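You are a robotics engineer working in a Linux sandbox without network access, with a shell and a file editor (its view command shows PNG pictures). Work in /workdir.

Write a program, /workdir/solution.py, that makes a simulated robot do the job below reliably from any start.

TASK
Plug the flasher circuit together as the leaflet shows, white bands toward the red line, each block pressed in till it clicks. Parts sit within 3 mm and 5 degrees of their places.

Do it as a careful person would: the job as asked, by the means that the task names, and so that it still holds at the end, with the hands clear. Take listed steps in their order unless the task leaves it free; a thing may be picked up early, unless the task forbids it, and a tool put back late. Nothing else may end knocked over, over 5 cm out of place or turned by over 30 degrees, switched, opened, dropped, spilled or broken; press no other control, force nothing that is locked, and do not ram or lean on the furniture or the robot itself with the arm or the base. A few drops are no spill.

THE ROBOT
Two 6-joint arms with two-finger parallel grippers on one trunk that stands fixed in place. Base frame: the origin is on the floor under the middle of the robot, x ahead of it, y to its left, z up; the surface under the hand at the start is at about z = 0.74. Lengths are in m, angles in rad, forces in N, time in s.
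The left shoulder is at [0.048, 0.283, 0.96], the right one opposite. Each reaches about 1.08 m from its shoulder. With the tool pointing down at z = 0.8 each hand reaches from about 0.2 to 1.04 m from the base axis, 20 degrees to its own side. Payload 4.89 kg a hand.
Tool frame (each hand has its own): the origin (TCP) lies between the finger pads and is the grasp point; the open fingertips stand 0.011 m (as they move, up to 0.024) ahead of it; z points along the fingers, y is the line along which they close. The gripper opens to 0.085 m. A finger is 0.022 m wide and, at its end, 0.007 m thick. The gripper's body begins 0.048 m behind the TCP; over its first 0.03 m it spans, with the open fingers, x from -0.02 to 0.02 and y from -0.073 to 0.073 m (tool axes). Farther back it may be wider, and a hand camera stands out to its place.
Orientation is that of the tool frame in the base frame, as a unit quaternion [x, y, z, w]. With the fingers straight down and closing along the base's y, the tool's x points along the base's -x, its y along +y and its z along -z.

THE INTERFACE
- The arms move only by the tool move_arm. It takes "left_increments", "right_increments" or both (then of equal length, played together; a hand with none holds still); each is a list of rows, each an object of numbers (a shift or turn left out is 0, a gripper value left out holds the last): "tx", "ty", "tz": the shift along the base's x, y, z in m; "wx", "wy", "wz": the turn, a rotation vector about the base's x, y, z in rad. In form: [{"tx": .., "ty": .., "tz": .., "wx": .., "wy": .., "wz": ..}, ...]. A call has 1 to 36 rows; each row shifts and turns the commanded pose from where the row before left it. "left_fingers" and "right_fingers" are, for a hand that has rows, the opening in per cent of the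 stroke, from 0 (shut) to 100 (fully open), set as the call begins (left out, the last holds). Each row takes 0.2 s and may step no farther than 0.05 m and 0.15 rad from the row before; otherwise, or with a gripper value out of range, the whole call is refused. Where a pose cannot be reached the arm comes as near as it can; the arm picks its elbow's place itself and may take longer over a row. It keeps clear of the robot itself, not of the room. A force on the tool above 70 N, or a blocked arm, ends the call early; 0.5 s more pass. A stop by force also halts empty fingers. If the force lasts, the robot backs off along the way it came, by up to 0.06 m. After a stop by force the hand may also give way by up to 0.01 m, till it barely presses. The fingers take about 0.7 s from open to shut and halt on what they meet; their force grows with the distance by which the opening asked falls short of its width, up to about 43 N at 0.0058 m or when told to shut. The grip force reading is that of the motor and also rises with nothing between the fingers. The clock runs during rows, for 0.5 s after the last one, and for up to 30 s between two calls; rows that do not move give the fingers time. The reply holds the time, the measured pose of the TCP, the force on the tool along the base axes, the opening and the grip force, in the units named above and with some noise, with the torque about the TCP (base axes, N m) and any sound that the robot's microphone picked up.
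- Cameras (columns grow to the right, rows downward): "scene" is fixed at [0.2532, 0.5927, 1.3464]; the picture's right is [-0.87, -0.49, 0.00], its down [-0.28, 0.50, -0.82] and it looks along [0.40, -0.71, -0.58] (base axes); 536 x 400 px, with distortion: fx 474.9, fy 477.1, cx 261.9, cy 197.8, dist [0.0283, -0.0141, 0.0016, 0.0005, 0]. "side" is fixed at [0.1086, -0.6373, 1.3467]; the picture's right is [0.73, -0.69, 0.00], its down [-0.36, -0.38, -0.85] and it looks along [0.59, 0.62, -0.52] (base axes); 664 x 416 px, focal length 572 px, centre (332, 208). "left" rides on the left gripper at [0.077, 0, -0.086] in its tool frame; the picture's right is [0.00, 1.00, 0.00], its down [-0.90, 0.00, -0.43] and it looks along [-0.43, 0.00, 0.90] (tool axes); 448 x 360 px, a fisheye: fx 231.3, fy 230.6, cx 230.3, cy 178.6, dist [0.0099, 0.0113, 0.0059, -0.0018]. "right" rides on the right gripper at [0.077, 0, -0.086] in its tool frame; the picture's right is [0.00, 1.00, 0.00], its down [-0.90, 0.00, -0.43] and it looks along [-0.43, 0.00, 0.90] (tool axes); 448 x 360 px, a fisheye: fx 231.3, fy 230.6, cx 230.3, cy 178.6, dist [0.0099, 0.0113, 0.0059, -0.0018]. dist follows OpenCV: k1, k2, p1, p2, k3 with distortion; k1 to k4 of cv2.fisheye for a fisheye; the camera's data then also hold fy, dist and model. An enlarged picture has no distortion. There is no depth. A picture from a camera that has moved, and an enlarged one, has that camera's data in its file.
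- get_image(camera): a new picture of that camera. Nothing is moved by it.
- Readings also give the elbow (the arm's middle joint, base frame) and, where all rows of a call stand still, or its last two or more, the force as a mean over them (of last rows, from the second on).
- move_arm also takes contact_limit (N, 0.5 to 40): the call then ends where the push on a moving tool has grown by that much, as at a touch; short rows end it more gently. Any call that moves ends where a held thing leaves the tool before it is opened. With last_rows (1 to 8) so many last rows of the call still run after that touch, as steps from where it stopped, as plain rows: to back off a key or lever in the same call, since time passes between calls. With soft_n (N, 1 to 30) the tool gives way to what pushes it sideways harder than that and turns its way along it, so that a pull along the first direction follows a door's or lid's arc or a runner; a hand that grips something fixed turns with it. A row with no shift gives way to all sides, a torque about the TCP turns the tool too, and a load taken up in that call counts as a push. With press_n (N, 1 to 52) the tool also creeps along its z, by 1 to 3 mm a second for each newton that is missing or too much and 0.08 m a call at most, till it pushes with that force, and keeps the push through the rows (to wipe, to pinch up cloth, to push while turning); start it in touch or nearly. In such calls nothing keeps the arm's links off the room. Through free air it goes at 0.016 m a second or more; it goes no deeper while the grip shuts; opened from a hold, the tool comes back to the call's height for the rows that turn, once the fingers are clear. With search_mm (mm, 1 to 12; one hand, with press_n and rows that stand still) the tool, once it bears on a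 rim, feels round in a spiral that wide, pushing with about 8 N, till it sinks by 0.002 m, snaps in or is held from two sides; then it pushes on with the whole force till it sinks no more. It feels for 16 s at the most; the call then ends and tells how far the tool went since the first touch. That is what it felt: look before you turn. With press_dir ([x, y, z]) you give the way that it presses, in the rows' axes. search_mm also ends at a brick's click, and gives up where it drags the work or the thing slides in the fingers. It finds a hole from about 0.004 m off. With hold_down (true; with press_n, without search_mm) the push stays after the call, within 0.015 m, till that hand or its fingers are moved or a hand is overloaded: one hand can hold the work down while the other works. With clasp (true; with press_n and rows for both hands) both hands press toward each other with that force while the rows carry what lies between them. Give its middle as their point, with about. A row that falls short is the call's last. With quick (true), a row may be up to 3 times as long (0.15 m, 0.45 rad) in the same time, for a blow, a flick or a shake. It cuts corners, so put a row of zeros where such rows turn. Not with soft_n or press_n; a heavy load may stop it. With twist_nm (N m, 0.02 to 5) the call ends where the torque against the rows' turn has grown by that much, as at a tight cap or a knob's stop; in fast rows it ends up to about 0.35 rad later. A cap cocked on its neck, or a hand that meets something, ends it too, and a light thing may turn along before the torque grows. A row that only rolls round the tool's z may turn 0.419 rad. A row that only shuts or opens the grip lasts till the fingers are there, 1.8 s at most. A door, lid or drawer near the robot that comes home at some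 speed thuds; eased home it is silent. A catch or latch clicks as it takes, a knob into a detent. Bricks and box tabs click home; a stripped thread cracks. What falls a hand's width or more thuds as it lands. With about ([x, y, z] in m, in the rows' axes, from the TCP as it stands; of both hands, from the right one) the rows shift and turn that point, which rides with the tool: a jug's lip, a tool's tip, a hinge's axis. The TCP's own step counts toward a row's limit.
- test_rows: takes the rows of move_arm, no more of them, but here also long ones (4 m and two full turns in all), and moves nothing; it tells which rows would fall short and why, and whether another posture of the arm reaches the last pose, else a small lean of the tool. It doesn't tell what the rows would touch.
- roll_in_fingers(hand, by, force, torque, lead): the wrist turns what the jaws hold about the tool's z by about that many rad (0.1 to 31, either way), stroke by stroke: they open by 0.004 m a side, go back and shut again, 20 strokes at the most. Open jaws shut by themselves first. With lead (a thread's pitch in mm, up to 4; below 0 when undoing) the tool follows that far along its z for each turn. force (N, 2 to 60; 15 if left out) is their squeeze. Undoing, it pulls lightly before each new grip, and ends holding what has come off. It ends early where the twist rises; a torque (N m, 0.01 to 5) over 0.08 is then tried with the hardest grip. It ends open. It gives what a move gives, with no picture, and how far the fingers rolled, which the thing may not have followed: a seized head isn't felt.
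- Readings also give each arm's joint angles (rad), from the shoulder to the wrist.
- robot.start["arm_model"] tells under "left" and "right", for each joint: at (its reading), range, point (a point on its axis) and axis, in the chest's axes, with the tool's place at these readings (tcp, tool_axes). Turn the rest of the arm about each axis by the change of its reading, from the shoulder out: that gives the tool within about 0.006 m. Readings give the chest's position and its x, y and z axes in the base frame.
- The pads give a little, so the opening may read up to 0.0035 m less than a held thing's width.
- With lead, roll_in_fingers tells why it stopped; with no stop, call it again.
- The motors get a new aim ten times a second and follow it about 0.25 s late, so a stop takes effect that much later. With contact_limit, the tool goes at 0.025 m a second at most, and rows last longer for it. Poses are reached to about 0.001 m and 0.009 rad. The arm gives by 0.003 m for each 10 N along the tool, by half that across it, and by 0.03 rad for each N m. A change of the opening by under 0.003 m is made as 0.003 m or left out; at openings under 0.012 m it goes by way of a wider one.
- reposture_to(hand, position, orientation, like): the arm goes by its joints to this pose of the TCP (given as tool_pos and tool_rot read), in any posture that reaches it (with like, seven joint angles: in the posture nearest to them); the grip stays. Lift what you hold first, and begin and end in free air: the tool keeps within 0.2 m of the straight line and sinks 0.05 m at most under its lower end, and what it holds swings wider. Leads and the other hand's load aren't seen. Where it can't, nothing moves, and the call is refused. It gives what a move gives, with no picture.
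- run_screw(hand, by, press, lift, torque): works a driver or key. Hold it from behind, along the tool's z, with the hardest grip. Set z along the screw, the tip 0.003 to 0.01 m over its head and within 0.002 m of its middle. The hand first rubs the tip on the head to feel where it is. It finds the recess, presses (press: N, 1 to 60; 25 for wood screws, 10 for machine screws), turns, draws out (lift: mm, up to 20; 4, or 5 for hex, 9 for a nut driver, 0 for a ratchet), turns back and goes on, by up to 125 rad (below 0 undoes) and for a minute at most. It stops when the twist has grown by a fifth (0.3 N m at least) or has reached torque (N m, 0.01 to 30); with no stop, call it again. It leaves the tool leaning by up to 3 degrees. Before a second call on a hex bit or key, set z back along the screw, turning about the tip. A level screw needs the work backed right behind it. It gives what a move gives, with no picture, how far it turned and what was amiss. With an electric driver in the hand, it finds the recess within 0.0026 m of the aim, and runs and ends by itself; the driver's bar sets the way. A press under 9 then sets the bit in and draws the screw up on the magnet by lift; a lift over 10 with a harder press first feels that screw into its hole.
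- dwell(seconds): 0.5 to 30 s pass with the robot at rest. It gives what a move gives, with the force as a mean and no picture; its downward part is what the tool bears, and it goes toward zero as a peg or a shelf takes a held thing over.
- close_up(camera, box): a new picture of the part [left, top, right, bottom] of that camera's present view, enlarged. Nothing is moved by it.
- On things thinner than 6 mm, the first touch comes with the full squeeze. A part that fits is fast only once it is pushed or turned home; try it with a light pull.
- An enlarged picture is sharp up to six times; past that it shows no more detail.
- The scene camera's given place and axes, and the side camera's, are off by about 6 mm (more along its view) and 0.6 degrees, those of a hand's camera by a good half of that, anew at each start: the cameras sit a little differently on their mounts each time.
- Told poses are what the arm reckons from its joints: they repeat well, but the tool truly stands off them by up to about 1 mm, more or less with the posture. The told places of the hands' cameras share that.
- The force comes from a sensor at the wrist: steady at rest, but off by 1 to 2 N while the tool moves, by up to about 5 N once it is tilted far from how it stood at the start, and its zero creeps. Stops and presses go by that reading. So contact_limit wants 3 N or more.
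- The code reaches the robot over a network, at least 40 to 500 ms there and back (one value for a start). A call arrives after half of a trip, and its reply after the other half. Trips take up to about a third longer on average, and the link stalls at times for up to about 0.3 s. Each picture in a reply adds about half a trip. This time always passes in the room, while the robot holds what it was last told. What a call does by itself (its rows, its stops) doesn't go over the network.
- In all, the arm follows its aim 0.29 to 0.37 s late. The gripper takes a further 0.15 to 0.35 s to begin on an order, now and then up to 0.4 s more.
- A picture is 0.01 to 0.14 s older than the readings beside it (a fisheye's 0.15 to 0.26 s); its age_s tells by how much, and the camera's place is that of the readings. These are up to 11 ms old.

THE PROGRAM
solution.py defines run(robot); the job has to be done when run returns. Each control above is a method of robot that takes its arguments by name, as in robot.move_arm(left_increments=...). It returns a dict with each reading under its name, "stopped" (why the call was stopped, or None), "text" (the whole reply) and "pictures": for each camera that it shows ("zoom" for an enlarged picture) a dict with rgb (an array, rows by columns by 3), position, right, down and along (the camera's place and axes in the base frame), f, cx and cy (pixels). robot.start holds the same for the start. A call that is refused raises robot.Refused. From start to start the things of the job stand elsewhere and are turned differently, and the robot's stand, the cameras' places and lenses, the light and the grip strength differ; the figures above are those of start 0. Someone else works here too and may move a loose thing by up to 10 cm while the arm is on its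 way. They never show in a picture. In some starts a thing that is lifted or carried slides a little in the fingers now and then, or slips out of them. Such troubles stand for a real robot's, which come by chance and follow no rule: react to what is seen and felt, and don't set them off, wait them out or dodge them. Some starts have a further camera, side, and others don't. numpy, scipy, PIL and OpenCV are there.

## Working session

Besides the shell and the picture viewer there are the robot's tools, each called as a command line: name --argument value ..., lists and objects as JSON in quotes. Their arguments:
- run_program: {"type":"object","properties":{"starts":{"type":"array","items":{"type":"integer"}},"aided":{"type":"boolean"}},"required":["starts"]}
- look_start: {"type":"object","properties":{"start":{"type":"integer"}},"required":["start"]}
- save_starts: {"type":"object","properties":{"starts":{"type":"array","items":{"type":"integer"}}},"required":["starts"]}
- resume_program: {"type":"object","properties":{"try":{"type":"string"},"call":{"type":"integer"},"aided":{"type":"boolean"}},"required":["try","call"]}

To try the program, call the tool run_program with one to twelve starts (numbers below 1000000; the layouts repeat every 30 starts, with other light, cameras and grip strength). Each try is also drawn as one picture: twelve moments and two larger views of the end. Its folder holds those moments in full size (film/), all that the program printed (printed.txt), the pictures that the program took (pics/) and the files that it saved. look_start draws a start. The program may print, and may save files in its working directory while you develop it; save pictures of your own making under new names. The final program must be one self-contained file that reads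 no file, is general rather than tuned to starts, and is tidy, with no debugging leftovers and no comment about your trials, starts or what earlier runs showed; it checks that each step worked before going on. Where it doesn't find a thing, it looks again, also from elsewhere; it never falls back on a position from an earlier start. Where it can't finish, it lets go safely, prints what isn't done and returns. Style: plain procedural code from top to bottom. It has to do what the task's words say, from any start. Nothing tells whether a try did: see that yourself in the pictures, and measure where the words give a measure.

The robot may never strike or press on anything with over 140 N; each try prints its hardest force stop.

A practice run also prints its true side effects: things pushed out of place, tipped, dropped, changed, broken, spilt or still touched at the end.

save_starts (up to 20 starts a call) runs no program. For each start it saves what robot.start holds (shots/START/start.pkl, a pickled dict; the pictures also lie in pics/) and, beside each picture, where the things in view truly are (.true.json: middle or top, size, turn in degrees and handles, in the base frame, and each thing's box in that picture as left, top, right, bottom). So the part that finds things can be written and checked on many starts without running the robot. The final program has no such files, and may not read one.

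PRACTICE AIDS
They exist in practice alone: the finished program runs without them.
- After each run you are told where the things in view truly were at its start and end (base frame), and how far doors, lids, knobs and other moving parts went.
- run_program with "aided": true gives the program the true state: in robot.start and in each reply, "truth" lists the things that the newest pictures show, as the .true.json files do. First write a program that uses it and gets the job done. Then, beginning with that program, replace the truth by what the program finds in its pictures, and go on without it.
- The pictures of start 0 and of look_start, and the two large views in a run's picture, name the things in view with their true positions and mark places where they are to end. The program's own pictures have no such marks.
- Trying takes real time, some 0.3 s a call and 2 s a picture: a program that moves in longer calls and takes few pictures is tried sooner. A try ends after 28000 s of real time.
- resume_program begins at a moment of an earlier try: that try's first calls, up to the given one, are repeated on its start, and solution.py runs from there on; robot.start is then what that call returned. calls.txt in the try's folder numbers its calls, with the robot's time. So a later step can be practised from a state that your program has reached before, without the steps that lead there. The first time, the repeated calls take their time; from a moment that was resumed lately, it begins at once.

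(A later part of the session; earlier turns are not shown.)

```bash
cd /workdir && cat src/20_calib.py src/30_blocks.py
```

```text
def start_job(robot):
    start = robot.start
    job = {"robot": robot, "reading": start, "arm_model": start["arm_model"], "table": NOMINAL_TABLE,
           "chest": pose_of(start["chest position"], np.array(start["chest axes"]).T),
           "panel": flat_pose(0.65, 0, NOMINAL_TABLE + PANEL_SIZE[2], 0), "holders": [], "blocks": [], "plugged": {},
           "calibration": {}, "lens": {}, "roll_sign": {}, "white": {}, "surveys": 0}
    for hand in HANDS:
        job["roll_sign"][hand] = np.sign(job["arm_model"][hand]["axis"][6][2])
        job["calibration"][hand] = {"offset": np.zeros(3), "told_mount": np.eye(4), "mount": np.eye(4)}
        job["lens"][hand] = wide_view(job, hand)
        mount = np.linalg.inv(tool(job, hand)) @ job["lens"][hand]["told"]
        job["calibration"][hand].update(told_mount=mount, mount=mount)
    return job


def find_panel(job, hands=HANDS):
    """Looks for the panel from above the middle of the table, then from further places."""
    for (x, y), hand in itertools.product(((0.62, 0.02), (0.68, 0.15), (0.55, -0.1)), hands):
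        park(job, OTHER[hand])
        move(job, {hand: shifted(tool(job, hand), UP * (job["table"] + 0.31 - tool(job, hand)[2, 3]))})
        move(job, {hand: tool_pose((x, y * SIDE[hand], job["table"] + 0.31))})
        pose = search_panel(wide_view(job, hand), job["table"] + PANEL_SIZE[2])
        if pose is not None:
            job["panel"] = flat_pose(*pose[:2, 3], job["panel"][2, 3], yaw_of(pose))
            return True
    return False


def aim_camera(job, hand, point, distance, yaw=0.0, tilt=(0, 0, 0)):
    """The tool pose at which the point lies a little above the middle of the hand's picture."""
    pose = tool_pose((0, 0, 0), yaw, tilt)
    sight = to_base(pose @ job["calibration"][hand]["mount"], distance * unit(np.array([0, -0.2, 1])))
    return shifted(pose, point - sight)


def panel_white(view, panel):
    """The colour in which this camera sees the panel, which is the reference for all other colours."""
    pixels = project(view, to_base(panel, grid(spread(-0.1, 0.1, 0.01), spread(-0.08, 0.08, 0.01), [0])))
    colours = sample(view["rgb"], pixels[None])[0][in_picture(view, pixels)]
    return np.median(colours / colours.mean(1, keepdims=True).clip(1), 0)


def solve_calibration(job, hand, views, tools):
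    """Finds where the camera sits on the hand from views of the panel; returns the panel and the misfit."""
    calibration = job["calibration"][hand]
    axes = Rotation.from_matrix([t[:3, :3].T @ v["told"][:3, :3] for t, v in zip(tools, views)]).mean().as_matrix()
    system = np.vstack([np.c_[t[:3, :3], np.eye(3)] for t in tools] + [0.2 * np.eye(6)[3:]])
    gaps = np.concatenate([v["told"][:3, 3] - t[:3, 3] for t, v in zip(tools, views)] + [np.zeros(3)])
    solution = np.linalg.lstsq(system, gaps, rcond=None)[0]
    calibration.update(told_mount=pose_of(solution[:3], axes), offset=solution[3:])
    fits = [refine_panel(place_view(job, view), job["panel"], 10 * MM) for view in views]
    if min(agreeing for _, agreeing, _ in fits) < 150:
        return None, np.inf

    def errors(x):
        mount, panel = calibration["told_mount"] @ twist_pose(x[:6]), flat_pose(*x[6:])
        return np.concatenate([match["weights"] * line_errors(match, panel, dict(view, pose=view["tool"] @ mount))
                               for view, (_, _, match) in zip(views, fits)])

    fit = least_squares(errors, np.r_[np.zeros(6), job["panel"][:3, 3], yaw_of(job["panel"])], x_scale=MM)
    calibration["mount"] = calibration["told_mount"] @ twist_pose(fit.x[:6])
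    return flat_pose(*fit.x[6:]), np.sqrt(np.mean(fit.fun ** 2))


def calibrate(job, hand):
    side, middle = SIDE[hand], job["panel"][:3, 3]
    park(job, OTHER[hand])
    views, tools = [], []
    for yaw, lean_x, lean_y in ((0, 0, 0), (0, 0, -0.3), (-1.4, 0, 0), (0, -0.65, 0), (1.4, -0.65, 0), (1.4, 0, 0)):
        pose = aim_camera(job, hand, middle, 0.25, yaw * side, (lean_x * side, lean_y, 0))
        if solve_joints(job, hand, pose) is not None and not move(job, {hand: pose}):
            views.append(close_view(job, hand, middle, 0.11))
            tools.append(tool(job, hand))
    panel, misfit = solve_calibration(job, hand, views, tools) if len(views) >= 4 else (None, np.inf)
    if misfit > 0.5 * MM:
        return False
    job["panel"], job["table"] = panel, panel[2, 3] - PANEL_SIZE[2]
    job["white"][hand] = panel_white(place_view(job, views[0]), panel)
    return True
# ---------------------------------------------------------------- recognising blocks

def box_distance(box, points):
    """Signed distance of the points from a box, given as its pose and its half sizes."""
    gaps = np.abs(to_local(box[0], points)) - box[1]
    return np.linalg.norm(np.maximum(gaps, 0), axis=-1) + np.minimum(gaps.max(-1), 0)


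def hidden_by(box, eye, points):
    """Which of the points the box hides from the eye."""
    start, ray = to_local(box[0], points), (eye - points) @ box[0][:3, :3]
    ray = np.where(np.abs(ray) < 1e-9, 1e-9, ray)
    a, b = (-box[1] - start) / ray, (box[1] - start) / ray
    enter, leave = np.minimum(a, b).max(-1), np.maximum(a, b).min(-1)
    return (enter < leave) & (leave > 0) & (enter < 1)


def part_box(kind):
    """The electronic part on top of a block, as a box in the block's frame."""
    x, half_x, half_y, height = PARTS[kind]
    return pose_of((x, 0, HALF_HEIGHT + height / 2)), np.array([half_x, half_y, height / 2])


def body_half(kind):
    return np.array([HALF_LENGTH[kind], HALF_WIDTH, HALF_HEIGHT])


def block_boxes(kind, pose):
    """Boxes round the body, the pins and the part of a block."""
    pins = pose_of((0, 0, -HALF_HEIGHT - PIN_LENGTH / 2)), np.array([PINS[kind][0] + PIN_RADIUS, PIN_RADIUS, PIN_LENGTH / 2])
    return [(pose @ local, half) for local, half in ((np.eye(4), body_half(kind)), pins, part_box(kind))]


def finger_boxes(pose, opening):
    """Boxes round both fingers of a tool at that pose."""
    return [(pose @ pose_of((0, side * (opening + inner + outer) / 2, FINGERTIP - (near + far) / 2)),
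             np.array([half, (outer - inner) / 2, (far - near) / 2]))
            for half, inner, outer, near, far in FINGER for side in (-1, 1)]


def in_sight(view, points, covers=()):
    """Which of the points lie in the picture, hidden neither by the hand's own fingers nor by the covers."""
    seen = in_picture(view, project(view, points), 6)
    for cover in (*view["fingers"], *covers):
        seen &= ~hidden_by(cover, view["pose"][:3, 3], points)
    return seen


@functools.cache
def block_edges(kind):
    """Rows of point, tangent, two bounding normals, radius and sort along a block's edges."""
    rows, half, axes = [], body_half(kind), np.eye(3)
    x, y, z = axes
    for along, s1, s2 in itertools.product(range(3), (-1, 1), (-1, 1)):
        n1, n2 = s1 * axes[(along + 1) % 3], s2 * axes[(along + 2) % 3]
        for s in spread(-half[along] + 2 * MM, half[along] - 2 * MM, 2 * MM):
            rows.append(np.r_[(n1 + n2) * (half - BEVEL) + s * axes[along], axes[along], n1, n2, BEVEL, OUTLINE])
    for pin, depth, side in itertools.product(PINS[kind], spread(2 * MM, 10.5 * MM, 0.8 * MM), (-1, 1)):
        rows.append(np.r_[pin, 0, -HALF_HEIGHT - depth, side * z, np.zeros(6), 0.65 * PIN_RADIUS, PIN])
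    if kind in BANDED:
        inner, outer, foot = half[0] - BAND[0], half[0] - BAND[1], HALF_HEIGHT - BAND[2]
        for edge, s in itertools.product((inner, outer), spread(-7 * MM, 7 * MM, 2 * MM)):
            rows.append(np.r_[edge, s, HALF_HEIGHT, y, z, z, 0, STRIPE])
        for side, s in itertools.product((-1, 1), (0.2, 0.4, 0.6, 0.8)):
            rows.append(np.r_[inner, side * HALF_WIDTH, foot + s * BAND[2], z, side * y, side * y, 0, STRIPE])
            rows.append(np.r_[inner + s * (outer - inner), side * HALF_WIDTH, foot, x, side * y, side * y, 0, STRIPE])
    return np.array(rows)


def visible_edges(kind, pose, view, covers):
    """The block's edges that the view shows, as points, tangents, normals and sorts."""
    rows, eye = block_edges(kind), to_local(pose, view["pose"][:3, 3])
    core, tangents, n1, n2 = rows[:, :12].reshape(-1, 4, 3).transpose(1, 0, 2)
    radius, sorts, sight = rows[:, 12:13], rows[:, 13].astype(int), unit(eye - core)
    facing = (np.sum(n1 * sight, 1) > 0.08).astype(int) + (np.sum(n2 * sight, 1) > 0.08)
    normals = unit(np.cross(tangents, sight))
    normals *= np.where(np.sum(normals * (n1 + n2), 1) < 0, -1, 1)[:, None]
    sorts = np.where((sorts == OUTLINE) & (facing == 2), CREASE, sorts)
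    points = core + radius * np.where((sorts == CREASE)[:, None], unit(n1 + n2), normals)
    seen = np.where(sorts == PIN, ~hidden_by((np.eye(4), body_half(kind)), eye, points), facing > 0)
    seen &= ~hidden_by(part_box(kind), eye, points) & (np.abs(np.sum(tangents * sight, 1)) < 0.93)
    seen &= in_sight(view, to_base(pose, points), covers)
    return points[seen], tangents[seen], normals[seen], sorts[seen]


def match_edges(view, pose, points, tangents, normals, reach):
    """Finds a model's edges within reach of where the pose puts them."""
    offsets, pixel = np.linspace(-reach, reach, 25), apart(view["pose"], pose) / view["f"]
    blur = max(0.08 * reach / pixel, 0.7)
    image = cv2.GaussianBlur(view["rgb"], (0, 0), blur)
    lines = points[:, None] + offsets[:, None] * normals[:, None]
    profile = np.mean([sample(image, project(view, to_base(pose, lines + s * tangents[:, None])))
                       for s in (-0.6 * MM, 0, 0.6 * MM)], 0)
    slope = np.linalg.norm(np.gradient(profile, offsets, axis=1) @ CONTRAST.T, axis=-1)
    found, height = best_peaks(slope * np.hypot(blur * pixel, 0.15 * MM) / (profile.mean((1, 2)) + 20)[:, None], offsets)
    match = match_lines(view, pose, points, tangents, points + found[:, None] * normals)
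    match["weights"] = np.clip((height - 0.02) / 0.08, 0, 1)
    return match


def match_block(kind, pose, view, covers, reach):
    points, tangents, normals, sorts = visible_edges(kind, pose, view, covers)
    if len(points) < 10:
        return None
    match = match_edges(view, pose, points, tangents, normals, reach)
    return dict(match, sorts=sorts, weights=match["weights"] * EDGE_WEIGHTS[sorts])


def refine_block(kind, prior, views, covers, sigma):
    """Fits a block's edges to the views."""
    pose = prior
    for reach in np.array([2.5, 1.5, 1.0, 0.8]) * MM:
        matches = [match for view in views if (match := match_block(kind, pose, view, covers, reach))]
        if not matches:
            break
        pose = fit_pose(matches, pose, prior, sigma, reach / 4)
    return pose


def colour_map(job, view, name):
    """How well each pixel has the named colour, from 0 to 1."""
    image = cv2.GaussianBlur(view["rgb"] / job["white"][view["hand"]], (0, 0), 0.7) + 6
    hue, saturation, _ = cv2.split(cv2.cvtColor(image.astype(np.float32), cv2.COLOR_RGB2HSV))
    middle, tolerance, least = COLOURS[name]
    return np.clip((tolerance - np.abs((hue - middle + 180) % 360 - 180)) / 3, 0, 1) * np.clip((saturation - least) / 0.06, 0, 1)


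def feature_maps(job, kind, view, point):
    """Maps of edges in eight directions, paint, white and red; returns them and their scale."""
    scale = min(np.linalg.norm(point - view["pose"][:3, 3]) / view["f"] / (0.5 * MM), 1.0)
    images = view["rgb"] / job["white"][view["hand"]], colour_map(job, view, kind), colour_map(job, view, "red")
    small, colour, red = (cv2.resize(image, None, fx=scale, fy=scale, interpolation=cv2.INTER_AREA) for image in images)
    dy, dx = np.gradient(cv2.GaussianBlur(np.log(small + 20), (0, 0), 0.6) @ CONTRAST.T, axis=(0, 1))
    edges = np.array([np.linalg.norm(dx * np.cos(a) + dy * np.sin(a), axis=-1) for a in np.arange(8) * np.pi / 8])
    edges = np.tanh(np.maximum(edges - 0.7 * np.roll(edges, 4, 0), 0) / 0.1)
    edges = [cv2.GaussianBlur(cv2.dilate(edge, np.ones((2, 2))), (0, 0), 0.8) for edge in edges]
    light = small.min(-1) / cv2.blur(small.min(-1) + 5, (61, 61))
    neutral = np.clip((small.min(-1) / (small.max(-1) + 1) - 0.6) / 0.1, 0, 1)
    paint = np.clip((0.9 - light) / 0.3, 0, 1) * (1 - colour) if kind == "lamp" else colour
    return np.array(edges + [paint, neutral * np.clip((light - 0.9) / 0.4, 0, 1), red], np.float32), scale


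@functools.cache
def block_patches(kind):
    """Rows of point, normal and feature map for spots on a block's faces, away from the lettering."""
    half, rows = body_half(kind), []
    for axis, side in itertools.product(range(3), (-1, 1)):
        ranges = [spread(2 * MM - h, h - 2 * MM, 3.5 * MM) for h in half]
        ranges[axis] = [side * half[axis]]
        for point in grid(*ranges):
            from_end, from_top = half[0] - point[0], half[2] - point[2]
            on_band = kind in BANDED and axis > 0 and from_end < BAND[0] + MM and from_top < BAND[2] + MM
            if not on_band and not (axis == 1 and abs(point[2]) < 6 * MM) and not (axis == 2 and abs(point[1]) < 4 * MM):
                rows.append(np.r_[point, side * np.eye(3)[axis], PAINT])
    if kind in BANDED:
        along = half[0] - spread(BAND[1] + MM, BAND[0] - MM, 1.7 * MM)
        rows += [np.r_[point, UP, WHITE] for point in grid(along, spread(-7 * MM, 7 * MM, 2.5 * MM), half[2:])]
        for point in grid(along, [-half[1], half[1]], half[2] - spread(MM, BAND[2] - MM, 1.5 * MM)):
            rows.append(np.r_[point, 0, np.sign(point[1]), 0, WHITE])
    if kind in ("lamp", "capacitor"):
        middle, size = part_box(kind)
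        for point in grid(np.linspace(-0.6, 0.6, 5), [-0.4, 0.4], [-0.3, 0.1, 0.5]) * size:
            rows.append(np.r_[to_base(middle, point), 0, 0, 0, RED])
    return np.array(rows)


def read_features(kind, pose, view, features, covers, shifts=np.zeros((1, 3))):
    """What the maps hold at the block's visible points, for each shift of the pose; also each point's sort."""
    (maps, scale), eye = features, view["pose"][:3, 3]
    points, tangents, _, sorts = visible_edges(kind, pose, view, covers)
    along = project(view, to_base(pose, points + tangents * 1e-4)) - project(view, to_base(pose, points))
    directions = np.round(np.arctan2(along[:, 1], along[:, 0]) / (np.pi / 8) + 4).astype(int) % 8
    patches = block_patches(kind)
    spots, local_eye = patches[:, :3], to_local(pose, eye)
    seen = np.where(patches[:, 6] == RED, ~hidden_by((np.eye(4), body_half(kind)), local_eye, spots),
                    (np.sum(patches[:, 3:6] * unit(local_eye - spots), 1) > 0.25) & ~hidden_by(part_box(kind), local_eye, spots))
    seen &= in_sight(view, to_base(pose, spots), covers)
    layers = np.r_[directions, patches[seen, 6].astype(int)]
    pixels = project(view, to_base(pose, np.r_[points, spots[seen]]))
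    moves = project(view, pose[:3, 3] + shifts) - project(view, pose[:3, 3])
    cells = ((pixels + moves[:, None] + 0.5) * scale).astype(int).clip(0, np.array(maps.shape[:0:-1]) - 1)
    return maps[layers, cells[..., 1], cells[..., 0]], np.r_[sorts, layers[len(sorts):]]


def best_guesses(kind, poses, view, features, covers, shifts, count=6):
    """The poses that fit the view best, each moved by its best shift; near twins are left out."""
    rated, chosen = [], []
    for pose in poses:
        values, sorts = read_features(kind, pose, view, features, covers, shifts)
        scores = (values - 0.3) @ SEARCH_WEIGHTS[sorts]
        rated.append((scores.max(), shifted(pose, shifts[scores.argmax()])))
    for _, pose in sorted(rated, key=lambda pair: -pair[0]):
        if all(apart(pose, other) > 4 * MM or np.linalg.norm(rotvec(other.T @ pose)) > 0.25 for other in chosen):
            chosen.append(pose)
        if len(chosen) == count:
            break
    return chosen


def judge_block(kind, pose, view, features, covers):
    """A score for comparing poses, and whether the view truly shows such a block there."""
    match = match_block(kind, pose, view, covers, 0.8 * MM)
    if match is None:
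        return 0.0, False
    hits = np.sum(match["weights"] * np.exp(-(line_errors(match, pose) / (0.4 * MM)) ** 2))
    most = EDGE_WEIGHTS[match["sorts"]].sum()
    values, sorts = (np.ravel(part) for part in read_features(kind, pose, view, features, covers))
    score = hits - 0.35 * most + (values - 0.3) @ (SEARCH_WEIGHTS[sorts] * ((sorts == PIN) | (sorts >= PAINT)))
    colour = values[sorts == (RED if kind == "lamp" else PAINT)]
    STATS[:] = [score, hits, hits / most, colour.mean() if len(colour) else -1, values[sorts == PIN].mean() if (sorts == PIN).any() else -1]
    return score, hits > max(15, 0.45 * most) and (len(colour) == 0 or colour.mean() > 0.15)


def fit_block(job, kind, views, poses, shifts, sigma, covers=()):
    """The pose, near one of those given, in which the views show a block of that kind; else None."""
    features = [feature_maps(job, kind, view, poses[0][:3, 3]) for view in views]
    fits = []
    for guess in best_guesses(kind, poses, views[0], features[0], covers, shifts):
        pose = refine_block(kind, guess, views, covers, sigma(guess))
        scores, sure = zip(*(judge_block(kind, pose, *pair, covers) for pair in zip(views, features)))
        fits.append((sum(scores), sure[-1], pose))
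    _, sure, pose = max(fits, key=lambda fit: fit[0])
    judge_block(kind, pose, views[-1], features[-1], covers); LAST[:] = [pose, sorted(f[0] for f in fits)[::-1]]
    return pose if sure else None


STATS, LAST = [], []
```

```bash
cd /workdir && cat src/40_survey.py src/50_plan.py
```

```text
# ---------------------------------------------------------------- what lies where

def standing_box(top, size):
    """The box of that size whose top face has its middle at the pose top."""
    return shifted(top, -UP * size[2] / 2), size / 2


def supports(job):
    return [standing_box(job["panel"], PANEL_SIZE)] + [standing_box(top, HOLDER_SIZE) for top in job["holders"]]


def known_blocks(job):
    """The loose blocks and those that are plugged in."""
    return job["blocks"] + [{"kind": kind, "pose": job["panel"] @ seat} for kind, seat in job["plugged"].values()]


def obstacles(job, but=None):
    """Boxes round everything that stands on the table, but for one block."""
    posts = [(job["panel"] @ pose_of((*post, 7 * MM)), np.full(3, 7 * MM)) for post in POSTS]
    blocks = [box for block in known_blocks(job) if block is not but for box in block_boxes(block["kind"], block["pose"])]
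    return supports(job) + posts + blocks


def forget(job, block):
    job["blocks"] = [other for other in job["blocks"] if other is not block]


def outline_distance(box, point):
    """Signed distance of the point from an upright box, seen from above."""
    return box_distance((box[0], np.r_[box[1][:2], 1.0]), point)


def refine_holder(view, top):
    half, prior = np.r_[HOLDER_SIZE[:2] / 2, 0], top
    normals = np.repeat([[1, 0, 0], [0, 1, 0], [-1, 0, 0], [0, -1, 0]], 25, 0)
    tangents = np.cross(UP, normals)
    points = (normals + tangents * np.tile(np.linspace(-0.95, 0.95, 25), 4)[:, None]) * half
    for reach in np.array([8, 5, 3, 2]) * MM:
        match = match_edges(view, top, points, tangents, normals, reach)
        match["weights"] *= in_sight(view, to_base(top, points))
        top = fit_pose([match], top, prior, [0.01, 0.01, 1e-4, 1e-3, 1e-3, 0.05], reach / 4)
    return top


def track_holders(job, view):
    """Notes the places of the wooden holders that the view shows whole."""
    eye = view["pose"][:3, 3]
    origin = flat_pose(eye[0] - 0.3, eye[1] - 0.3, job["table"] + HOLDER_SIZE[2], 0)
    wood, valid = plan_view(view, colour_map(job, view, "wood"), origin, (600, 600), MM)
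    wood = cv2.morphologyEx(np.uint8((wood > 0.5) & valid), cv2.MORPH_OPEN, np.ones((7, 7)))
    for contour in cv2.findContours(wood, cv2.RETR_EXTERNAL, cv2.CHAIN_APPROX_SIMPLE)[0]:
        a, b, c, _ = cv2.boxPoints(cv2.minAreaRect(contour))[:, ::-1] * MM
        long, short = sorted((b - a, c - b), key=np.linalg.norm, reverse=True)
        excess = np.linalg.norm([long, short], axis=1) + MM - HOLDER_SIZE[:2]
        if excess.min() < -3 * MM or excess.max() > 12 * MM or cv2.contourArea(contour) * MM ** 2 < 0.7 * HOLDER_SIZE[:2].prod():
            continue
        top = origin @ flat_pose(*(a + c) / 2, 0, np.arctan2(long[1], long[0]))
        job["holders"] = [other for other in job["holders"] if apart(other, top) > 0.12] + [refine_holder(view, top)]


def colour_spots(job, view):
    """Kinds and places of the patches of colour under the camera that may be blocks, the largest first."""
    eye, step, spots = view["pose"][:3, 3], 2 * MM, []
    origin = flat_pose(eye[0] - 0.25, eye[1] - 0.25, job["table"] + 0.015, 0)
    for kind in KINDS:
        colour, valid = plan_view(view, colour_map(job, view, kind), origin, (250, 250), step)
        blur, least = (1.0, 0.3) if kind == "lamp" else (3.5, 0.3)
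        colour = cv2.GaussianBlur(colour * valid, (0, 0), blur)
        for cell in np.argwhere((colour > least) & (colour == cv2.dilate(colour, np.ones((13, 13))))):
            spots.append((colour[tuple(cell)] - (kind == "lamp"), kind, to_base(origin, np.r_[cell * step, 0])))
    return [(kind, spot) for _, kind, spot in sorted(spots, key=lambda entry: -entry[0])
            if unit(eye - spot)[2] > 0.8 and in_sight(view, spot + grid([-0.02, 0.02], [-0.02, 0.02], [0])).all()]


def explained(job, view, kind, spot):
    """Whether a patch of colour belongs to a known block or to one of the panel's posts."""
    boxes = [(job["panel"] @ pose_of((*post, 7 * MM)), np.full(3, 7 * MM)) for post in POSTS]
    for block in known_blocks(job):
        if block["kind"] == kind or kind == "lamp" and block["kind"] == "capacitor":
            boxes += block_boxes(block["kind"], block["pose"])
    eye = view["pose"][:3, 3]
    return any(hidden_by((pose, half + 2 * MM), eye, spot + 0.1 * (spot - eye)) for pose, half in boxes)


def resting_poses(job, kind, view, spot):
    """The poses in which a block may rest so that the view shows its colour at the spot."""
    eye, anchor = view["pose"][:3, 3], part_box(kind)[0][:3, 3] * (kind == "lamp")
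    gaps = {job["table"] + 2 * box[1][2]: gap for box in supports(job) if (gap := outline_distance(box, spot)) < 0.02}
    levels = set(gaps) | ({job["table"]} if min(gaps.values(), default=0) > -0.01 else set())
    stances = [(turn((-np.pi / 2, 0, 0)), HALF_WIDTH), (turn((0, np.pi / 2, 0)), HALF_LENGTH[kind]), (np.eye(3), HALF_HEIGHT + PIN_LENGTH)]
    if kind in BANDED:
        stances += [(turn((np.pi / 2, 0, 0)), HALF_WIDTH), (turn((0, -np.pi / 2, 0)), HALF_LENGTH[kind])]
    rests = [(axes, level + height) for level in levels for axes, height in stances]
    rests += [(np.eye(3), level + HALF_HEIGHT) for level in levels if level > job["table"]]
    poses = []
    for (axes, height), yaw in itertools.product(rests, np.radians(np.arange(0, 360, 5))):
        offset = turn(UP * yaw) @ axes @ anchor
        seen_at = eye + (spot - eye) * (height + offset[2] - eye[2]) / (spot[2] - eye[2])
        poses.append(pose_of(seen_at - offset, turn(UP * yaw) @ axes))
    return poses


def resting_sigma(pose):
    """How far a resting block may be off a guess: little in height and lean."""
    upward = np.abs(pose[2, :3]) > 0.7
    return np.r_[np.where(upward, 1.0 * MM, 5 * MM), np.where(upward, 0.1, 0.01)]


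def identify(job, hand, kind, spot):
    """Takes a closer look at a spot of colour; notes the block there and returns it, or None."""
    view = close_view(job, hand, spot, 0.05)
    if view is None:
        return None
    reach = 5 * MM if kind == "lamp" else 15 * MM
    shifts = grid(spread(-reach, reach, 1.25 * MM), spread(-reach, reach, 1.25 * MM), [0])
    pose = fit_block(job, kind, [view], resting_poses(job, kind, view, spot), shifts, resting_sigma)
    if pose is None or any(apart(pose, job["panel"] @ seat) < 12 * MM for _, seat in job["plugged"].values()):
        return None
    block = {"kind": kind, "pose": pose, "view": view}
    job["blocks"] = [other for other in job["blocks"] if apart(other["pose"], pose) > 16 * MM] + [block]
    return block


def scan(job, hand):
    """Notes the holders and any new blocks under the hand's camera."""
    view = wide_view(job, hand)
    track_holders(job, view)
    for kind, spot in colour_spots(job, view):
        if not explained(job, view, kind, spot):
            identify(job, hand, kind, spot)


def survey(job):
    """Scans the table round the panel with both hands; each further survey looks from other places."""
    back, outward, yaw = ((0, 0, 0), (0.05, 0.11, 0.5), (0.02, 0.05, -0.5))[job["surveys"] % 3]
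    job["surveys"] += 1
    x, y = job["panel"][:2, 3]
    for hand in HANDS:
        park(job, OTHER[hand])
        for ahead, aside in ((-0.08, 0.12), (0.03, 0.12), (0.13, 0.12), (0.13, 0.33), (0.03, 0.33), (-0.08, 0.33)):
            pose = tool_pose((x + ahead - back, y + SIDE[hand] * (aside + outward * np.sign(aside - 0.2)), job["table"] + 0.19), yaw)
            if solve_joints(job, hand, pose) is not None and not move(job, {hand: pose}):
                scan(job, hand)


def inspect(job, block):
    """Looks afresh at a block and round it; returns the block as it now lies, or None if it is not there."""
    forget(job, block)
    kind, middle = block["kind"], block["pose"][:3, 3]
    spot = to_base(block["pose"], part_box(kind)[0][:3, 3] * (kind == "lamp"))
    hand = "left" if middle[1] > 0 else "right"
    park(job, OTHER[hand])
    for yaw in (0, 1.2 * SIDE[hand]):
        if travel(job, hand, tool_pose(middle + UP * 0.15, yaw)):
            found = identify(job, hand, kind, spot)
            scan(job, hand)
            if found is not None:
                return found
    return None
# ---------------------------------------------------------------- planning

@functools.cache
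def holds(kind, style):
    """Poses of a block in the tool's frame: held from the "top", by its "ends", or from one "side"."""
    closing, approach, depth = {"top": (1, 2, 17.5 * MM), "ends": (0, 1, 18.5 * MM),
                                "side": (1, 0, HALF_LENGTH[kind] + 11 * MM)}[style]
    return [pose_of((0, 0, depth), axes) for axes in Rotation.create_group("O").as_matrix().round()
            if axes[1, closing] and axes[2, approach] and axes[2, 2] < 1]


def grip_size(kind, hold):
    return 2 * body_half(kind)[np.abs(hold[1, :3]).argmax()]


def tool_for(pose, hold):
    """Where the tool is when it has that hold of a block at the pose."""
    return pose @ np.linalg.inv(hold)


@functools.cache
def finger_points(opening):
    boxes = finger_boxes(np.eye(4), opening)
    return np.concatenate([to_base(pose, grid(*(spread(-h, h, 4 * MM) for h in half))) for pose, half in boxes])


def room(job, points, boxes):
    """How far the points stay from the boxes, up to 2 cm; nothing if they touch the table."""
    points = points[points[:, 2] < job["table"] + 0.08]
    if len(points) == 0:
        return 0.02
    middle = points.mean(0)
    reach = np.linalg.norm(points - middle, axis=1).max() + 0.02
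    gaps = [box_distance(box, points).min() for box in boxes if box_distance(box, middle) < reach]
    return min(gaps + [0.02]) if points[:, 2].min() > job["table"] + MM else 0.0


def reachable(job, hand, pose, distance):
    """Whether the hand can be at the pose and at that distance back from it."""
    return all(solve_joints(job, hand, backed(pose, back)) is not None for back in (0, distance))


def effort(hand, pose):
    """Less for a tool that is upright, on its own side, and has its camera away from the leaflet."""
    return -SIDE[hand] * pose[1, 3] + 0.05 * pose[0, 0] + (1 + pose[2, 2])


def grasps(job, block, styles):
    """The ways in which a hand can close on the block where it lies, the best first."""
    kind, boxes, found = block["kind"], obstacles(job, block), []
    for style in styles:
        for hold, offset, slack in itertools.product(holds(kind, style), (0, -3 * MM, 3 * MM), (12 * MM, 7 * MM)):
            hold = shifted(hold, (offset, 0, 0))
            pose, opening = tool_for(block["pose"], hold), grip_size(kind, hold) + slack
            if pose[2, 2] > -0.7 or offset and style != "ends":
                continue
            gap = room(job, to_base(pose, finger_points(opening)), boxes)
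            cost = 10 * (abs(offset) - slack) - 80 * min(gap, 3.5 * MM)
            found += [{"block": block, "hand": hand, "style": style, "hold": hold, "opening": opening, "cost": cost + effort(hand, pose)}
                      for hand in HANDS if gap > job["margin"] and reachable(job, hand, pose, 0.1)]
    return sorted(found, key=lambda grasp: grasp["cost"])


def choose_seat(job, hand, kind, hold, sockets):
    """The cost, socket and seat in the panel's frame that suit a held block best, or None."""
    options = []
    for socket, flip in itertools.product(sockets, (0,) if kind in BANDED else (0, np.pi)):
        seat = socket_seat(socket) @ flat_pose(0, 0, 0, flip)
        pose = tool_for(job["panel"] @ seat, hold)
        if reachable(job, hand, pose, 0.05):
            options.append((effort(hand, pose), socket, seat))
    return min(options, key=lambda option: option[0], default=None)


def meeting_pose(job, giver, hold, yaw):
    """A block's pose over the panel, with its top toward the taker and both hands leaning by 45 degrees."""
    top, along = (turn(UP * yaw) @ unit(np.array([0, -SIDE[giver], rise])) for rise in (1.0, -1.0))
    y = along * np.sign(hold[2, 1])
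    return pose_of(job["panel"][:3, 3] + UP * 0.08, np.c_[np.cross(y, top), y, top])


def choose_meeting(job, giver, kind, hold, sockets):
    """The cost, the block's pose and the taker's hold for a hand-over that leads to a socket, or None."""
    taker, options = OTHER[giver], []
    for yaw, taken in itertools.product((0, 0.4, -0.4), holds(kind, "top")):
        meeting = meeting_pose(job, giver, hold, yaw)
        if reachable(job, giver, tool_for(meeting, hold), 0.06) and reachable(job, taker, tool_for(meeting, taken), 0.1):
            seat = choose_seat(job, taker, kind, taken, sockets)
            if seat is not None:
                options.append((seat[0] + abs(yaw) + 0.02 * tool_for(meeting, taken)[0, 0], meeting, taken))
    return min(options, key=lambda option: option[0], default=None)


def choose_grasp(job, block, sockets):
    """The best grasp from which the block can go on into one of the sockets, or None."""
    for grasp in grasps(job, block, ("top", "ends")):
        onward = choose_seat if grasp["style"] == "top" else choose_meeting
        if onward(job, grasp["hand"], block["kind"], grasp["hold"], sockets) is not None:
            return grasp
    return None


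def choose_drag(job, block):
    """The hand, its pose and the shortest free shift that leave room to grasp a lying block, or None."""
    kind, pose, boxes = block["kind"], block["pose"], obstacles(job, block)
    hold = min(holds(kind, "ends"), key=lambda hold: tool_for(pose, hold)[2, 2])
    body = np.concatenate([to_base(box, grid(*(spread(-h, h, 3 * MM) for h in half))) for box, half in block_boxes(kind, pose)])
    body = body[body[:, 2] > pose[2, 3] - 3 * MM]
    fingers = to_base(tool_for(pose, hold), finger_points(grip_size(kind, hold) + 12 * MM))
    hand = "left" if pose[1, 3] > 0 else "right"
    top = pose[:3, 3] + UP * (np.abs(pose[2, :3]) @ body_half(kind) + FINGERTIP)
    presses = [tool_pose(top, wrap(2 * yaw_of(pose)) / 2 + yaw) for yaw in (0, -np.pi / 2, np.pi / 2)]
    presses = [press for press in presses if reachable(job, hand, press, 0.05)]
    press = max(presses, key=lambda press: room(job, to_base(press, finger_points(0)), boxes), default=None)
    if press is None:
        return None
    moving = np.r_[body, to_base(press, finger_points(0))]
    least, front = min(room(job, moving, boxes) - 0.5 * MM, MM), min(pose[0, 3], job["panel"][0, 3] - 0.15)
    ways = [turn(UP * yaw)[0] for yaw in yaw_of(pose) + np.arange(24) * np.pi / 12]
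    for distance in spread(6 * MM, 0.12, 6 * MM):
        ways = [way for way in ways if room(job, moving + way * distance, boxes) > least and pose[0, 3] + way[0] * distance >= front]
        gaps = [room(job, fingers + way * distance, boxes) for way in ways]
        if max(gaps, default=0) > job["margin"] + 5 * MM:
            return hand, press, ways[np.argmax(gaps)] * (distance + 3 * MM)
    return None
```

```bash
cd /workdir && cat src/60_handle.py src/70_main.py dev/trace.py dev/common.py dev/build.sh
```

```text
# ---------------------------------------------------------------- handling

def holding(job, hand, kind, hold):
    return -4 * MM < width(job, hand) - grip_size(kind, hold) < 2 * MM


def twins(kind):
    """Half turns that leave a block's body as it is."""
    turns = ((0, 0, 0), (1, 0, 0), (0, 1, 0), (0, 0, 1)) if kind in BANDED else ((0, 0, 0), (1, 0, 0))
    return [pose_of(axes=turn(np.pi * np.array(axis))) for axis in turns]


def image_shifts(view, pose, reach):
    """Shifts of the pose across the camera's line of sight."""
    sight = unit(pose[:3, 3] - view["pose"][:3, 3])
    right = unit(np.cross(view["pose"][:3, 1], sight))
    steps = spread(-reach, reach, 0.8 * MM)
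    return grid(steps, steps) @ np.array([right, np.cross(sight, right)])


def measure_held(job, hand, kind, hold):
    """The block's pose in the tool's frame as the hand's camera sees it, or None."""
    view = close_view(job, hand, (tool(job, hand) @ hold)[:3, 3], 0.035)
    flips = (0, np.pi) if kind in BANDED else (0,)
    poses = [view["tool"] @ pose_of(hold[:3, 3], turn((0, pitch, 0)) @ hold[:3, :3] @ turn(UP * flip))
             for pitch in spread(-0.6, 0.6, 0.06) for flip in flips]
    closing = np.abs(hold[1, :3]) > 0.7
    sigma = np.r_[np.full(3, 3 * MM), np.where(closing, 0.1, 0.01)]
    pose = fit_block(job, kind, [view], poses, image_shifts(view, poses[0], 10 * MM), lambda _: sigma)
    return None if pose is None else np.linalg.inv(view["tool"]) @ pose


def pick_up(job, grasp):
    """Measures the block from close by, closes on it and lifts it; returns the hold or None."""
    block, hand, hold = grasp["block"], grasp["hand"], grasp["hold"]
    kind = block["kind"]
    park(job, OTHER[hand])
    set_fingers(job, hand, grasp["opening"])
    above = backed(tool_for(block["pose"], hold), 0.045)
    view = close_view(job, hand, block["pose"][:3, 3], 0.035) if travel(job, hand, above) else None
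    if view is None:
        return None
    views = [view, block["view"]] if block["view"]["hand"] == hand else [view]
    pose = fit_block(job, kind, views, [block["pose"] @ twin for twin in twins(kind)], image_shifts(view, block["pose"], 4 * MM),
                     lambda guess: resting_sigma(guess) * 3)
    if pose is None or np.linalg.norm(rotvec(pose.T @ block["pose"])) > 0.25:
        return None
    goal = tool_for(pose, hold)
    if style_is_flat(goal):
        goal = tool_pose(goal[:3, 3], yaw_and_tilt(goal)[0])
    move(job, {hand: backed(goal, 0.025)})
    if move(job, {hand: goal}, contact_limit=5.0) and apart(goal, tool(job, hand)) > 2 * MM:
        job["margin"] += 2 * MM
        move(job, {hand: above})
        return None
    set_fingers(job, hand, 0)
    if not holding(job, hand, kind, hold):
        set_fingers(job, hand, grasp["opening"])
        move(job, {hand: above})
        return None
    forget(job, block)
    move(job, {hand: backed(goal, 0.02)}, contact_limit=30.0)
    move(job, {hand: above})
    return hold if holding(job, hand, kind, hold) else None


def style_is_flat(pose):
    return pose[2, 2] < -np.cos(0.05)


def hand_over(job, giver, kind, hold, sockets):
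    """Passes a block that is held by its ends to the other hand; returns that hand's hold or None."""
    taker = OTHER[giver]
    choice = choose_meeting(job, giver, kind, hold, sockets)
    if choice is None or not travel(job, giver, tool_for(choice[1], hold)):
        return None
    hold = measure_held(job, giver, kind, hold)
    choice = None if hold is None else choose_meeting(job, giver, kind, hold, sockets)
    if choice is None:
        return None
    _, meeting, taken = choice
    move(job, {giver: tool_for(meeting, hold)})
    set_fingers(job, taker, 0.03)
    goal = tool_for(meeting, taken)
    if not travel(job, taker, backed(goal, 0.1)) or move(job, {taker: backed(goal, 0.05)}) or not holding(job, giver, kind, hold):
        return None
    expected = tool(job, giver) @ hold
    view = close_view(job, taker, expected[:3, 3], 0.035)
    pose = fit_block(job, kind, [view], [expected], image_shifts(view, expected, 6 * MM),
                     lambda _: np.r_[np.full(3, 1.5 * MM), np.full(3, 0.01)], finger_boxes(tool(job, giver), width(job, giver)))
    if pose is None:
        return None
    goal = tool_for(pose, taken)
    move(job, {taker: backed(goal, 0.03)})
    if move(job, {taker: goal}, contact_limit=5.0) and apart(goal, tool(job, taker)) > 2 * MM:
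        return None
    set_fingers(job, taker, 0)
    if not holding(job, taker, kind, taken):
        return None
    set_fingers(job, giver, grip_size(kind, hold) + 14 * MM)
    move(job, {giver: backed(tool(job, giver), 0.06)})
    return taken


def sight_panel(job, hand, covers):
    """Brings the panel's pose up to date from where the hand is; returns whether it was there."""
    blocks = [box for block in known_blocks(job) for box in block_boxes(block["kind"], block["pose"])]
    pose, agreeing, _ = refine_panel(wide_view(job, hand), job["panel"], covers=blocks + covers)
    if agreeing > 40:
        job["panel"] = flat_pose(*pose[:3, 3], yaw_of(pose))
    return agreeing > 40


def line_up(job, hand, kind, hold, sockets):
    """Brings the pins just over a socket; returns the hold, the socket and the seat, or None."""
    for _ in range(6):
        choice = choose_seat(job, hand, kind, hold, sockets)
        if choice is None:
            return None
        _, socket, seat = choice
        goal = tool_for(shifted(job["panel"] @ seat, UP * (PIN_LENGTH + 4 * MM)), hold)
        near = apart(goal, tool(job, hand)) < 0.03
        if near:
            move(job, {hand: goal})
        elif not travel(job, hand, shifted(goal, UP * 0.02)):
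            return None
        seen = measure_held(job, hand, kind, hold) if holding(job, hand, kind, hold) else None
        if seen is None:
            return None
        hold = seen
        if not sight_panel(job, hand, block_boxes(kind, tool(job, hand) @ hold)):
            if not find_panel(job, [hand]):
                return None
            continue
        error = np.linalg.inv(job["panel"] @ seat) @ tool(job, hand) @ hold
        tips = to_base(error, np.array([0, 0, -HALF_HEIGHT - PIN_LENGTH]))
        if near and np.linalg.norm(tips[:2]) < 0.5 * MM and np.linalg.norm(rotvec(error)) < 0.03:
            return hold, socket, seat
    return None


def press_home(job, hand, home):
    """Slides the pins in and presses till the block clicks; returns whether it did."""
    move(job, {hand: shifted(home, UP * 2 * MM)}, contact_limit=8.0)
    if tool(job, hand)[2, 3] - home[2, 3] > 7 * MM:
        return False
    for push in (22.0, 30.0, 38.0):
        play(job, {hand: still(8)}, press_n=push)
        if job["reading"].get("heard"):
            return True
    return False


def plug_in(job, hand, kind, hold, sockets):
    """Presses the held block into one of the sockets and lets go; returns whether it is home."""
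    park(job, OTHER[hand])
    for _ in range(3):
        lined_up = line_up(job, hand, kind, hold, sockets)
        if lined_up is None:
            return False
        hold, socket, seat = lined_up
        above = tool(job, hand)
        if press_home(job, hand, tool_for(job["panel"] @ seat, hold)):
            set_fingers(job, hand, 0.03)
            move(job, {hand: shifted(above, UP * 0.04)})
            job["plugged"][socket[0]] = kind, seat
            return True
        move(job, {hand: above})
    return False


def drag_clear(job, block):
    """Slides a lying block away from what is in the fingers' way, with the shut fingertips on its face."""
    choice = choose_drag(job, block)
    if choice is None:
        return
    hand, press, shift = choice
    park(job, OTHER[hand])
    set_fingers(job, hand, 0)
    if travel(job, hand, backed(press, 0.015)):
        move(job, {hand: backed(press, -4 * MM)}, contact_limit=3.0)
        if apart(press, tool(job, hand)) < 3 * MM:
            poses = [shifted(press, s * shift) for s in spread(0, 1, 3 * MM / np.linalg.norm(shift))]
            play(job, {hand: still(2) + rows_along(poses) + still(1)}, press_n=5.0)
            block["pose"] = shifted(block["pose"], shift)
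        move(job, {hand: backed(tool(job, hand), 0.04)})
    set_fingers(job, hand, 0.045)
# ---------------------------------------------------------------- the job

def try_one_block(job, kind, sockets):
    """Takes one step toward filling one of the open sockets."""
    loose = [block for block in job["blocks"] if block["kind"] == kind]
    if not loose:
        survey(job)
        return
    block = inspect(job, max(loose, key=lambda block: block["pose"][2, 2]))
    if block is None:
        return
    grasp = choose_grasp(job, block, sockets)
    if grasp is None:
        drag_clear(job, block)
        return
    hand, hold = grasp["hand"], pick_up(job, grasp)
    if hold is not None and grasp["style"] == "ends":
        hand, hold = OTHER[hand], hand_over(job, hand, kind, hold, sockets)
        assert hold is not None
    if hold is not None:
        assert plug_in(job, hand, kind, hold, sockets)


def run(robot):
    job = start_job(robot)
    if not find_panel(job) or not all(calibrate(job, hand) for hand in HANDS):
        print("Nothing is plugged in: the panel was not found.")
        return
    for kind, sockets in LEAFLET:
        job["margin"] = 2 * MM
        for _ in range(8):
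            empty = [socket for socket in sockets if socket[0] not in job["plugged"]]
            if empty:
                try_one_block(job, kind, empty)
    for hand in HANDS:
        park(job, hand)
import pickle, time
_log={'fits':[], 'panels':[]}; _n=[0]; _J={}
def _r(a,k=1,s=1e3): return np.round(np.asarray(a,float)*s,k).tolist()
def _pk(v): return dict(v,rgb=v['rgb'].astype('u1'))
def _wrap(name,post):
    f=globals()[name]
    def g(*a,**k):
        r=f(*a,**k); post(r,*a,**k); return r
    globals()[name]=g
def _P(*a): print('[%d %.0f]'%(_n[0],_J['job']['reading']['time'] if 'job' in _J else 0),*a)
class _Robot:
    def __init__(s,r): s._r=r; s.start=r.start; s.Refused=r.Refused
    def __getattr__(s,n):
        f=getattr(s._r,n)
        def g(*a,**k):
            _n[0]+=1; r=f(*a,**k)
            if n=='move_arm' and (r.get('stopped') or r.get('heard') or 'press_n' in k):
                h='left' if 'left_increments' in k else 'right'
                _P('  move',h,{x:y for x,y in k.items() if 'incr' not in x},r[h+'_tool_pos'],r[h+'_wrist_force'],r[h+'_gripper_width'],'heard',r.get('heard'),str(r.get('stopped'))[:110])
            return r
        return g
def _fit(r,job,kind,views,poses,shifts,sigma,covers=()):
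    import inspect as _i
    who=_i.stack()[2].function
    _log['fits'].append(dict(n=_n[0],who=who,kind=kind,views=[_pk(v) for v in views[:1]],pose=LAST[0],ok=r is not None,guess=poses[len(poses)//2] if len(poses)>4 else poses[0],covers=covers))
    x=''
    if who in('pick_up','hand_over'):
        d=np.linalg.inv(poses[0])@LAST[0]; x='d %s %s'%(_r(d[:3,3]),_r(rotvec(d),1,57.3))
    if who=='measure_held':
        d=np.linalg.inv(views[0]['tool'])@LAST[0]; R=d[:3,:3]@d[:3,:3].round().T; x='hold %s %s'%(_r(d[:3,3]),_r(rotvec(R),1,57.3) if abs(np.linalg.det(R)-1)<.01 else d[:3,:3].round(2).tolist())
    if who=='identify': x='%s up %s'%(_r(LAST[0][:3,3],0),_r(LAST[0][2,:3],2,1))
    _P(' fit#%d'%(len(_log['fits'])-1),who,kind,views[0]['hand'],'ok' if r is not None else 'NO',_r(STATS,2,1),_r(LAST[1][:2],0,1),x)
_wrap('fit_block',_fit)
_wrap('start_job',lambda r,*a:_J.update(job=r))
_wrap('calibrate',lambda r,job,h:_P('calibrate',h,r,_r(job['panel'][:3,3]),_r(yaw_of(job['panel']),2,57.3)))
_wrap('find_panel',lambda r,job,*a:_P('find_panel',r,_r(job['panel'][:3,3])))
_wrap('survey',lambda r,job:_P('survey',sorted(b['kind'] for b in job['blocks']),len(job['holders'])))
_wrap('choose_grasp',lambda r,*a:_P('GRASP',r and (r['block']['kind'],r['hand'],r['style'],_r(r['hold'][:3,3]),_r(r['opening']))))
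_wrap('choose_drag',lambda r,*a:_P('DRAG',r and (r[0],_r(r[2]))))
_wrap('sight_panel',lambda r,job,*a:_P(' panel',r,round(_J.get('agree',0)),_r(job['panel'][:3,3]),_r(yaw_of(job['panel']),2,57.3)))
_wrap('refine_panel',lambda r,*a,**k:_J.update(agree=r[1]))
for _f in('pick_up','hand_over','line_up'):
    _wrap(_f,lambda r,job,*a,_f=_f:_P(_f,r is not None,[job['reading'][h+'_gripper_width'] for h in HANDS],[job['reading'][h+'_wrist_force'] for h in HANDS]))
_wrap('press_home',lambda r,job,hand,home:_P('PRESS',r,_r(tool(job,hand)[:3,3]-home[:3,3])))
_wrap('plug_in',lambda r,job,*a:_P('PLUG',r,list(job['plugged'])))
_run=run
def run(robot):
    t=time.time()
    try: _run(_Robot(robot))
    finally:
        _log['job']={k:v for k,v in _J['job'].items() if k not in('robot','blocks')}
        pickle.dump(_log,open('log.pkl','wb')); print('real',time.time()-t)
import sys,glob,pickle,json,time,os
src=''.join(open(f).read()+'\n\n' for f in sorted(glob.glob('/workdir/src/[0-9]*.py')))
exec(compile(src,'all_src','exec'))
np.set_printoptions(precision=4,suppress=True,linewidth=170)
def truth(s):
    T={}
    for f in glob.glob(f'/workdir/shots/{s%30}/pics/*.true.json'):
        for t in json.load(open(f))['things']: T[(t['name'],tuple(t['centre']))]=t
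    return list(T.values())
def load(f):
    d=pickle.load(open(f,'rb'))
    for k in('calz','sv','z'):
        for v in d[k]: v['rgb']=v['rgb'].astype('f4')
    return d
def old_job(f):
    d=load(f)
    job={'panel':d['panel'],'calibration':{h:{'offset':np.zeros(3),'told_mount':d['mount'][h],'mount':d['mount'][h]} for h in HANDS},'white':{}}
    for h in HANDS:
        vs=[v for v in d['calz'] if v['hand']==h]; ts=[v['tool'] for v in vs]
        P,mis=solve_calibration(job,h,vs,ts); job['panel']=P
        job['white'][h]=panel_white(place_view(job,vs[0]),P)
        print(h,P[:3,3],mis*1e3,job['calibration'][h]['mount'][:3,3]*1e3,job['calibration'][h]['offset']*1e3,job['white'][h])
    job['table']=P[2,3]-PANEL_SIZE[2]
    for k in('calz','sv','z'):
        for v in d[k]: place_view(job,v)
    return job,d
def tile(ims,n,out,sc=1):
    ims=[np.clip(i,0,255).astype('u1') for i in ims]
    if sc!=1: ims=[cv2.resize(i,None,fx=sc,fy=sc,interpolation=cv2.INTER_AREA if sc<1 else cv2.INTER_CUBIC) for i in ims]
    H=max(i.shape[0] for i in ims);W=max(i.shape[1] for i in ims)
    ims=[np.pad(i,((0,H-i.shape[0]),(0,W-i.shape[1]),(0,0))) for i in ims]
    while len(ims)%n: ims.append(ims[0]*0)
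    cv2.imwrite(out,np.vstack([np.hstack(ims[i:i+n]) for i in range(0,len(ims),n)])[:,:,::-1])
def draw(view,kind,pose,covers=(),match=None,sc=1,txt=''):
    im=np.clip(view['rgb'],0,255).astype('u1').copy()
    if sc!=1: im=cv2.resize(im,None,fx=sc,fy=sc,interpolation=cv2.INTER_CUBIC)
    if pose is not None:
        p,t,n,so=visible_edges(kind,pose,view,covers)
        for u,s in zip(project(view,to_base(pose,p)),so):
            cv2.circle(im,tuple(int(round(((a+.5)*sc-.5)*16)) for a in u),16,[(255,0,255),(0,255,255),(255,0,0),(0,255,0)][s],-1,cv2.LINE_AA,4)
    if txt: cv2.putText(im,txt,(3,16),0,0.55,(255,255,0),1,cv2.LINE_AA)
    return im
def new_job(s,run='009'):
    d=pickle.load(open(f'/workdir/runs/{run}_start{s}/data.pkl','rb'))
    for k in('sv','z'):
        for v in d[k]: v['rgb']=v['rgb'].astype('f4')
    for v in d['sv']+d['z']: place_view(d['job'],v)
    return d['job'],d
def all_jobs():
    out={}
    for s in(3,4,9,12,19,22,28,11): out[s]=new_job(s)
    for s in(0,14):
        job,d=old_job(f'/workdir/runs/008_start{s}/data.pkl'); out[s]=(job,d)
    return out
#!/bin/bash
cd /workdir; python3 - "$@" <<'P'
import glob,sys
parts=[open(f).read().strip('\n') for f in sorted(glob.glob('src/[0-9]*.py'))+sys.argv[1:]]
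open('solution.py','w').write('\n\n\n'.join(parts)+'\n')
P
python3 -c "import ast;ast.parse(open('/workdir/solution.py').read())"
```

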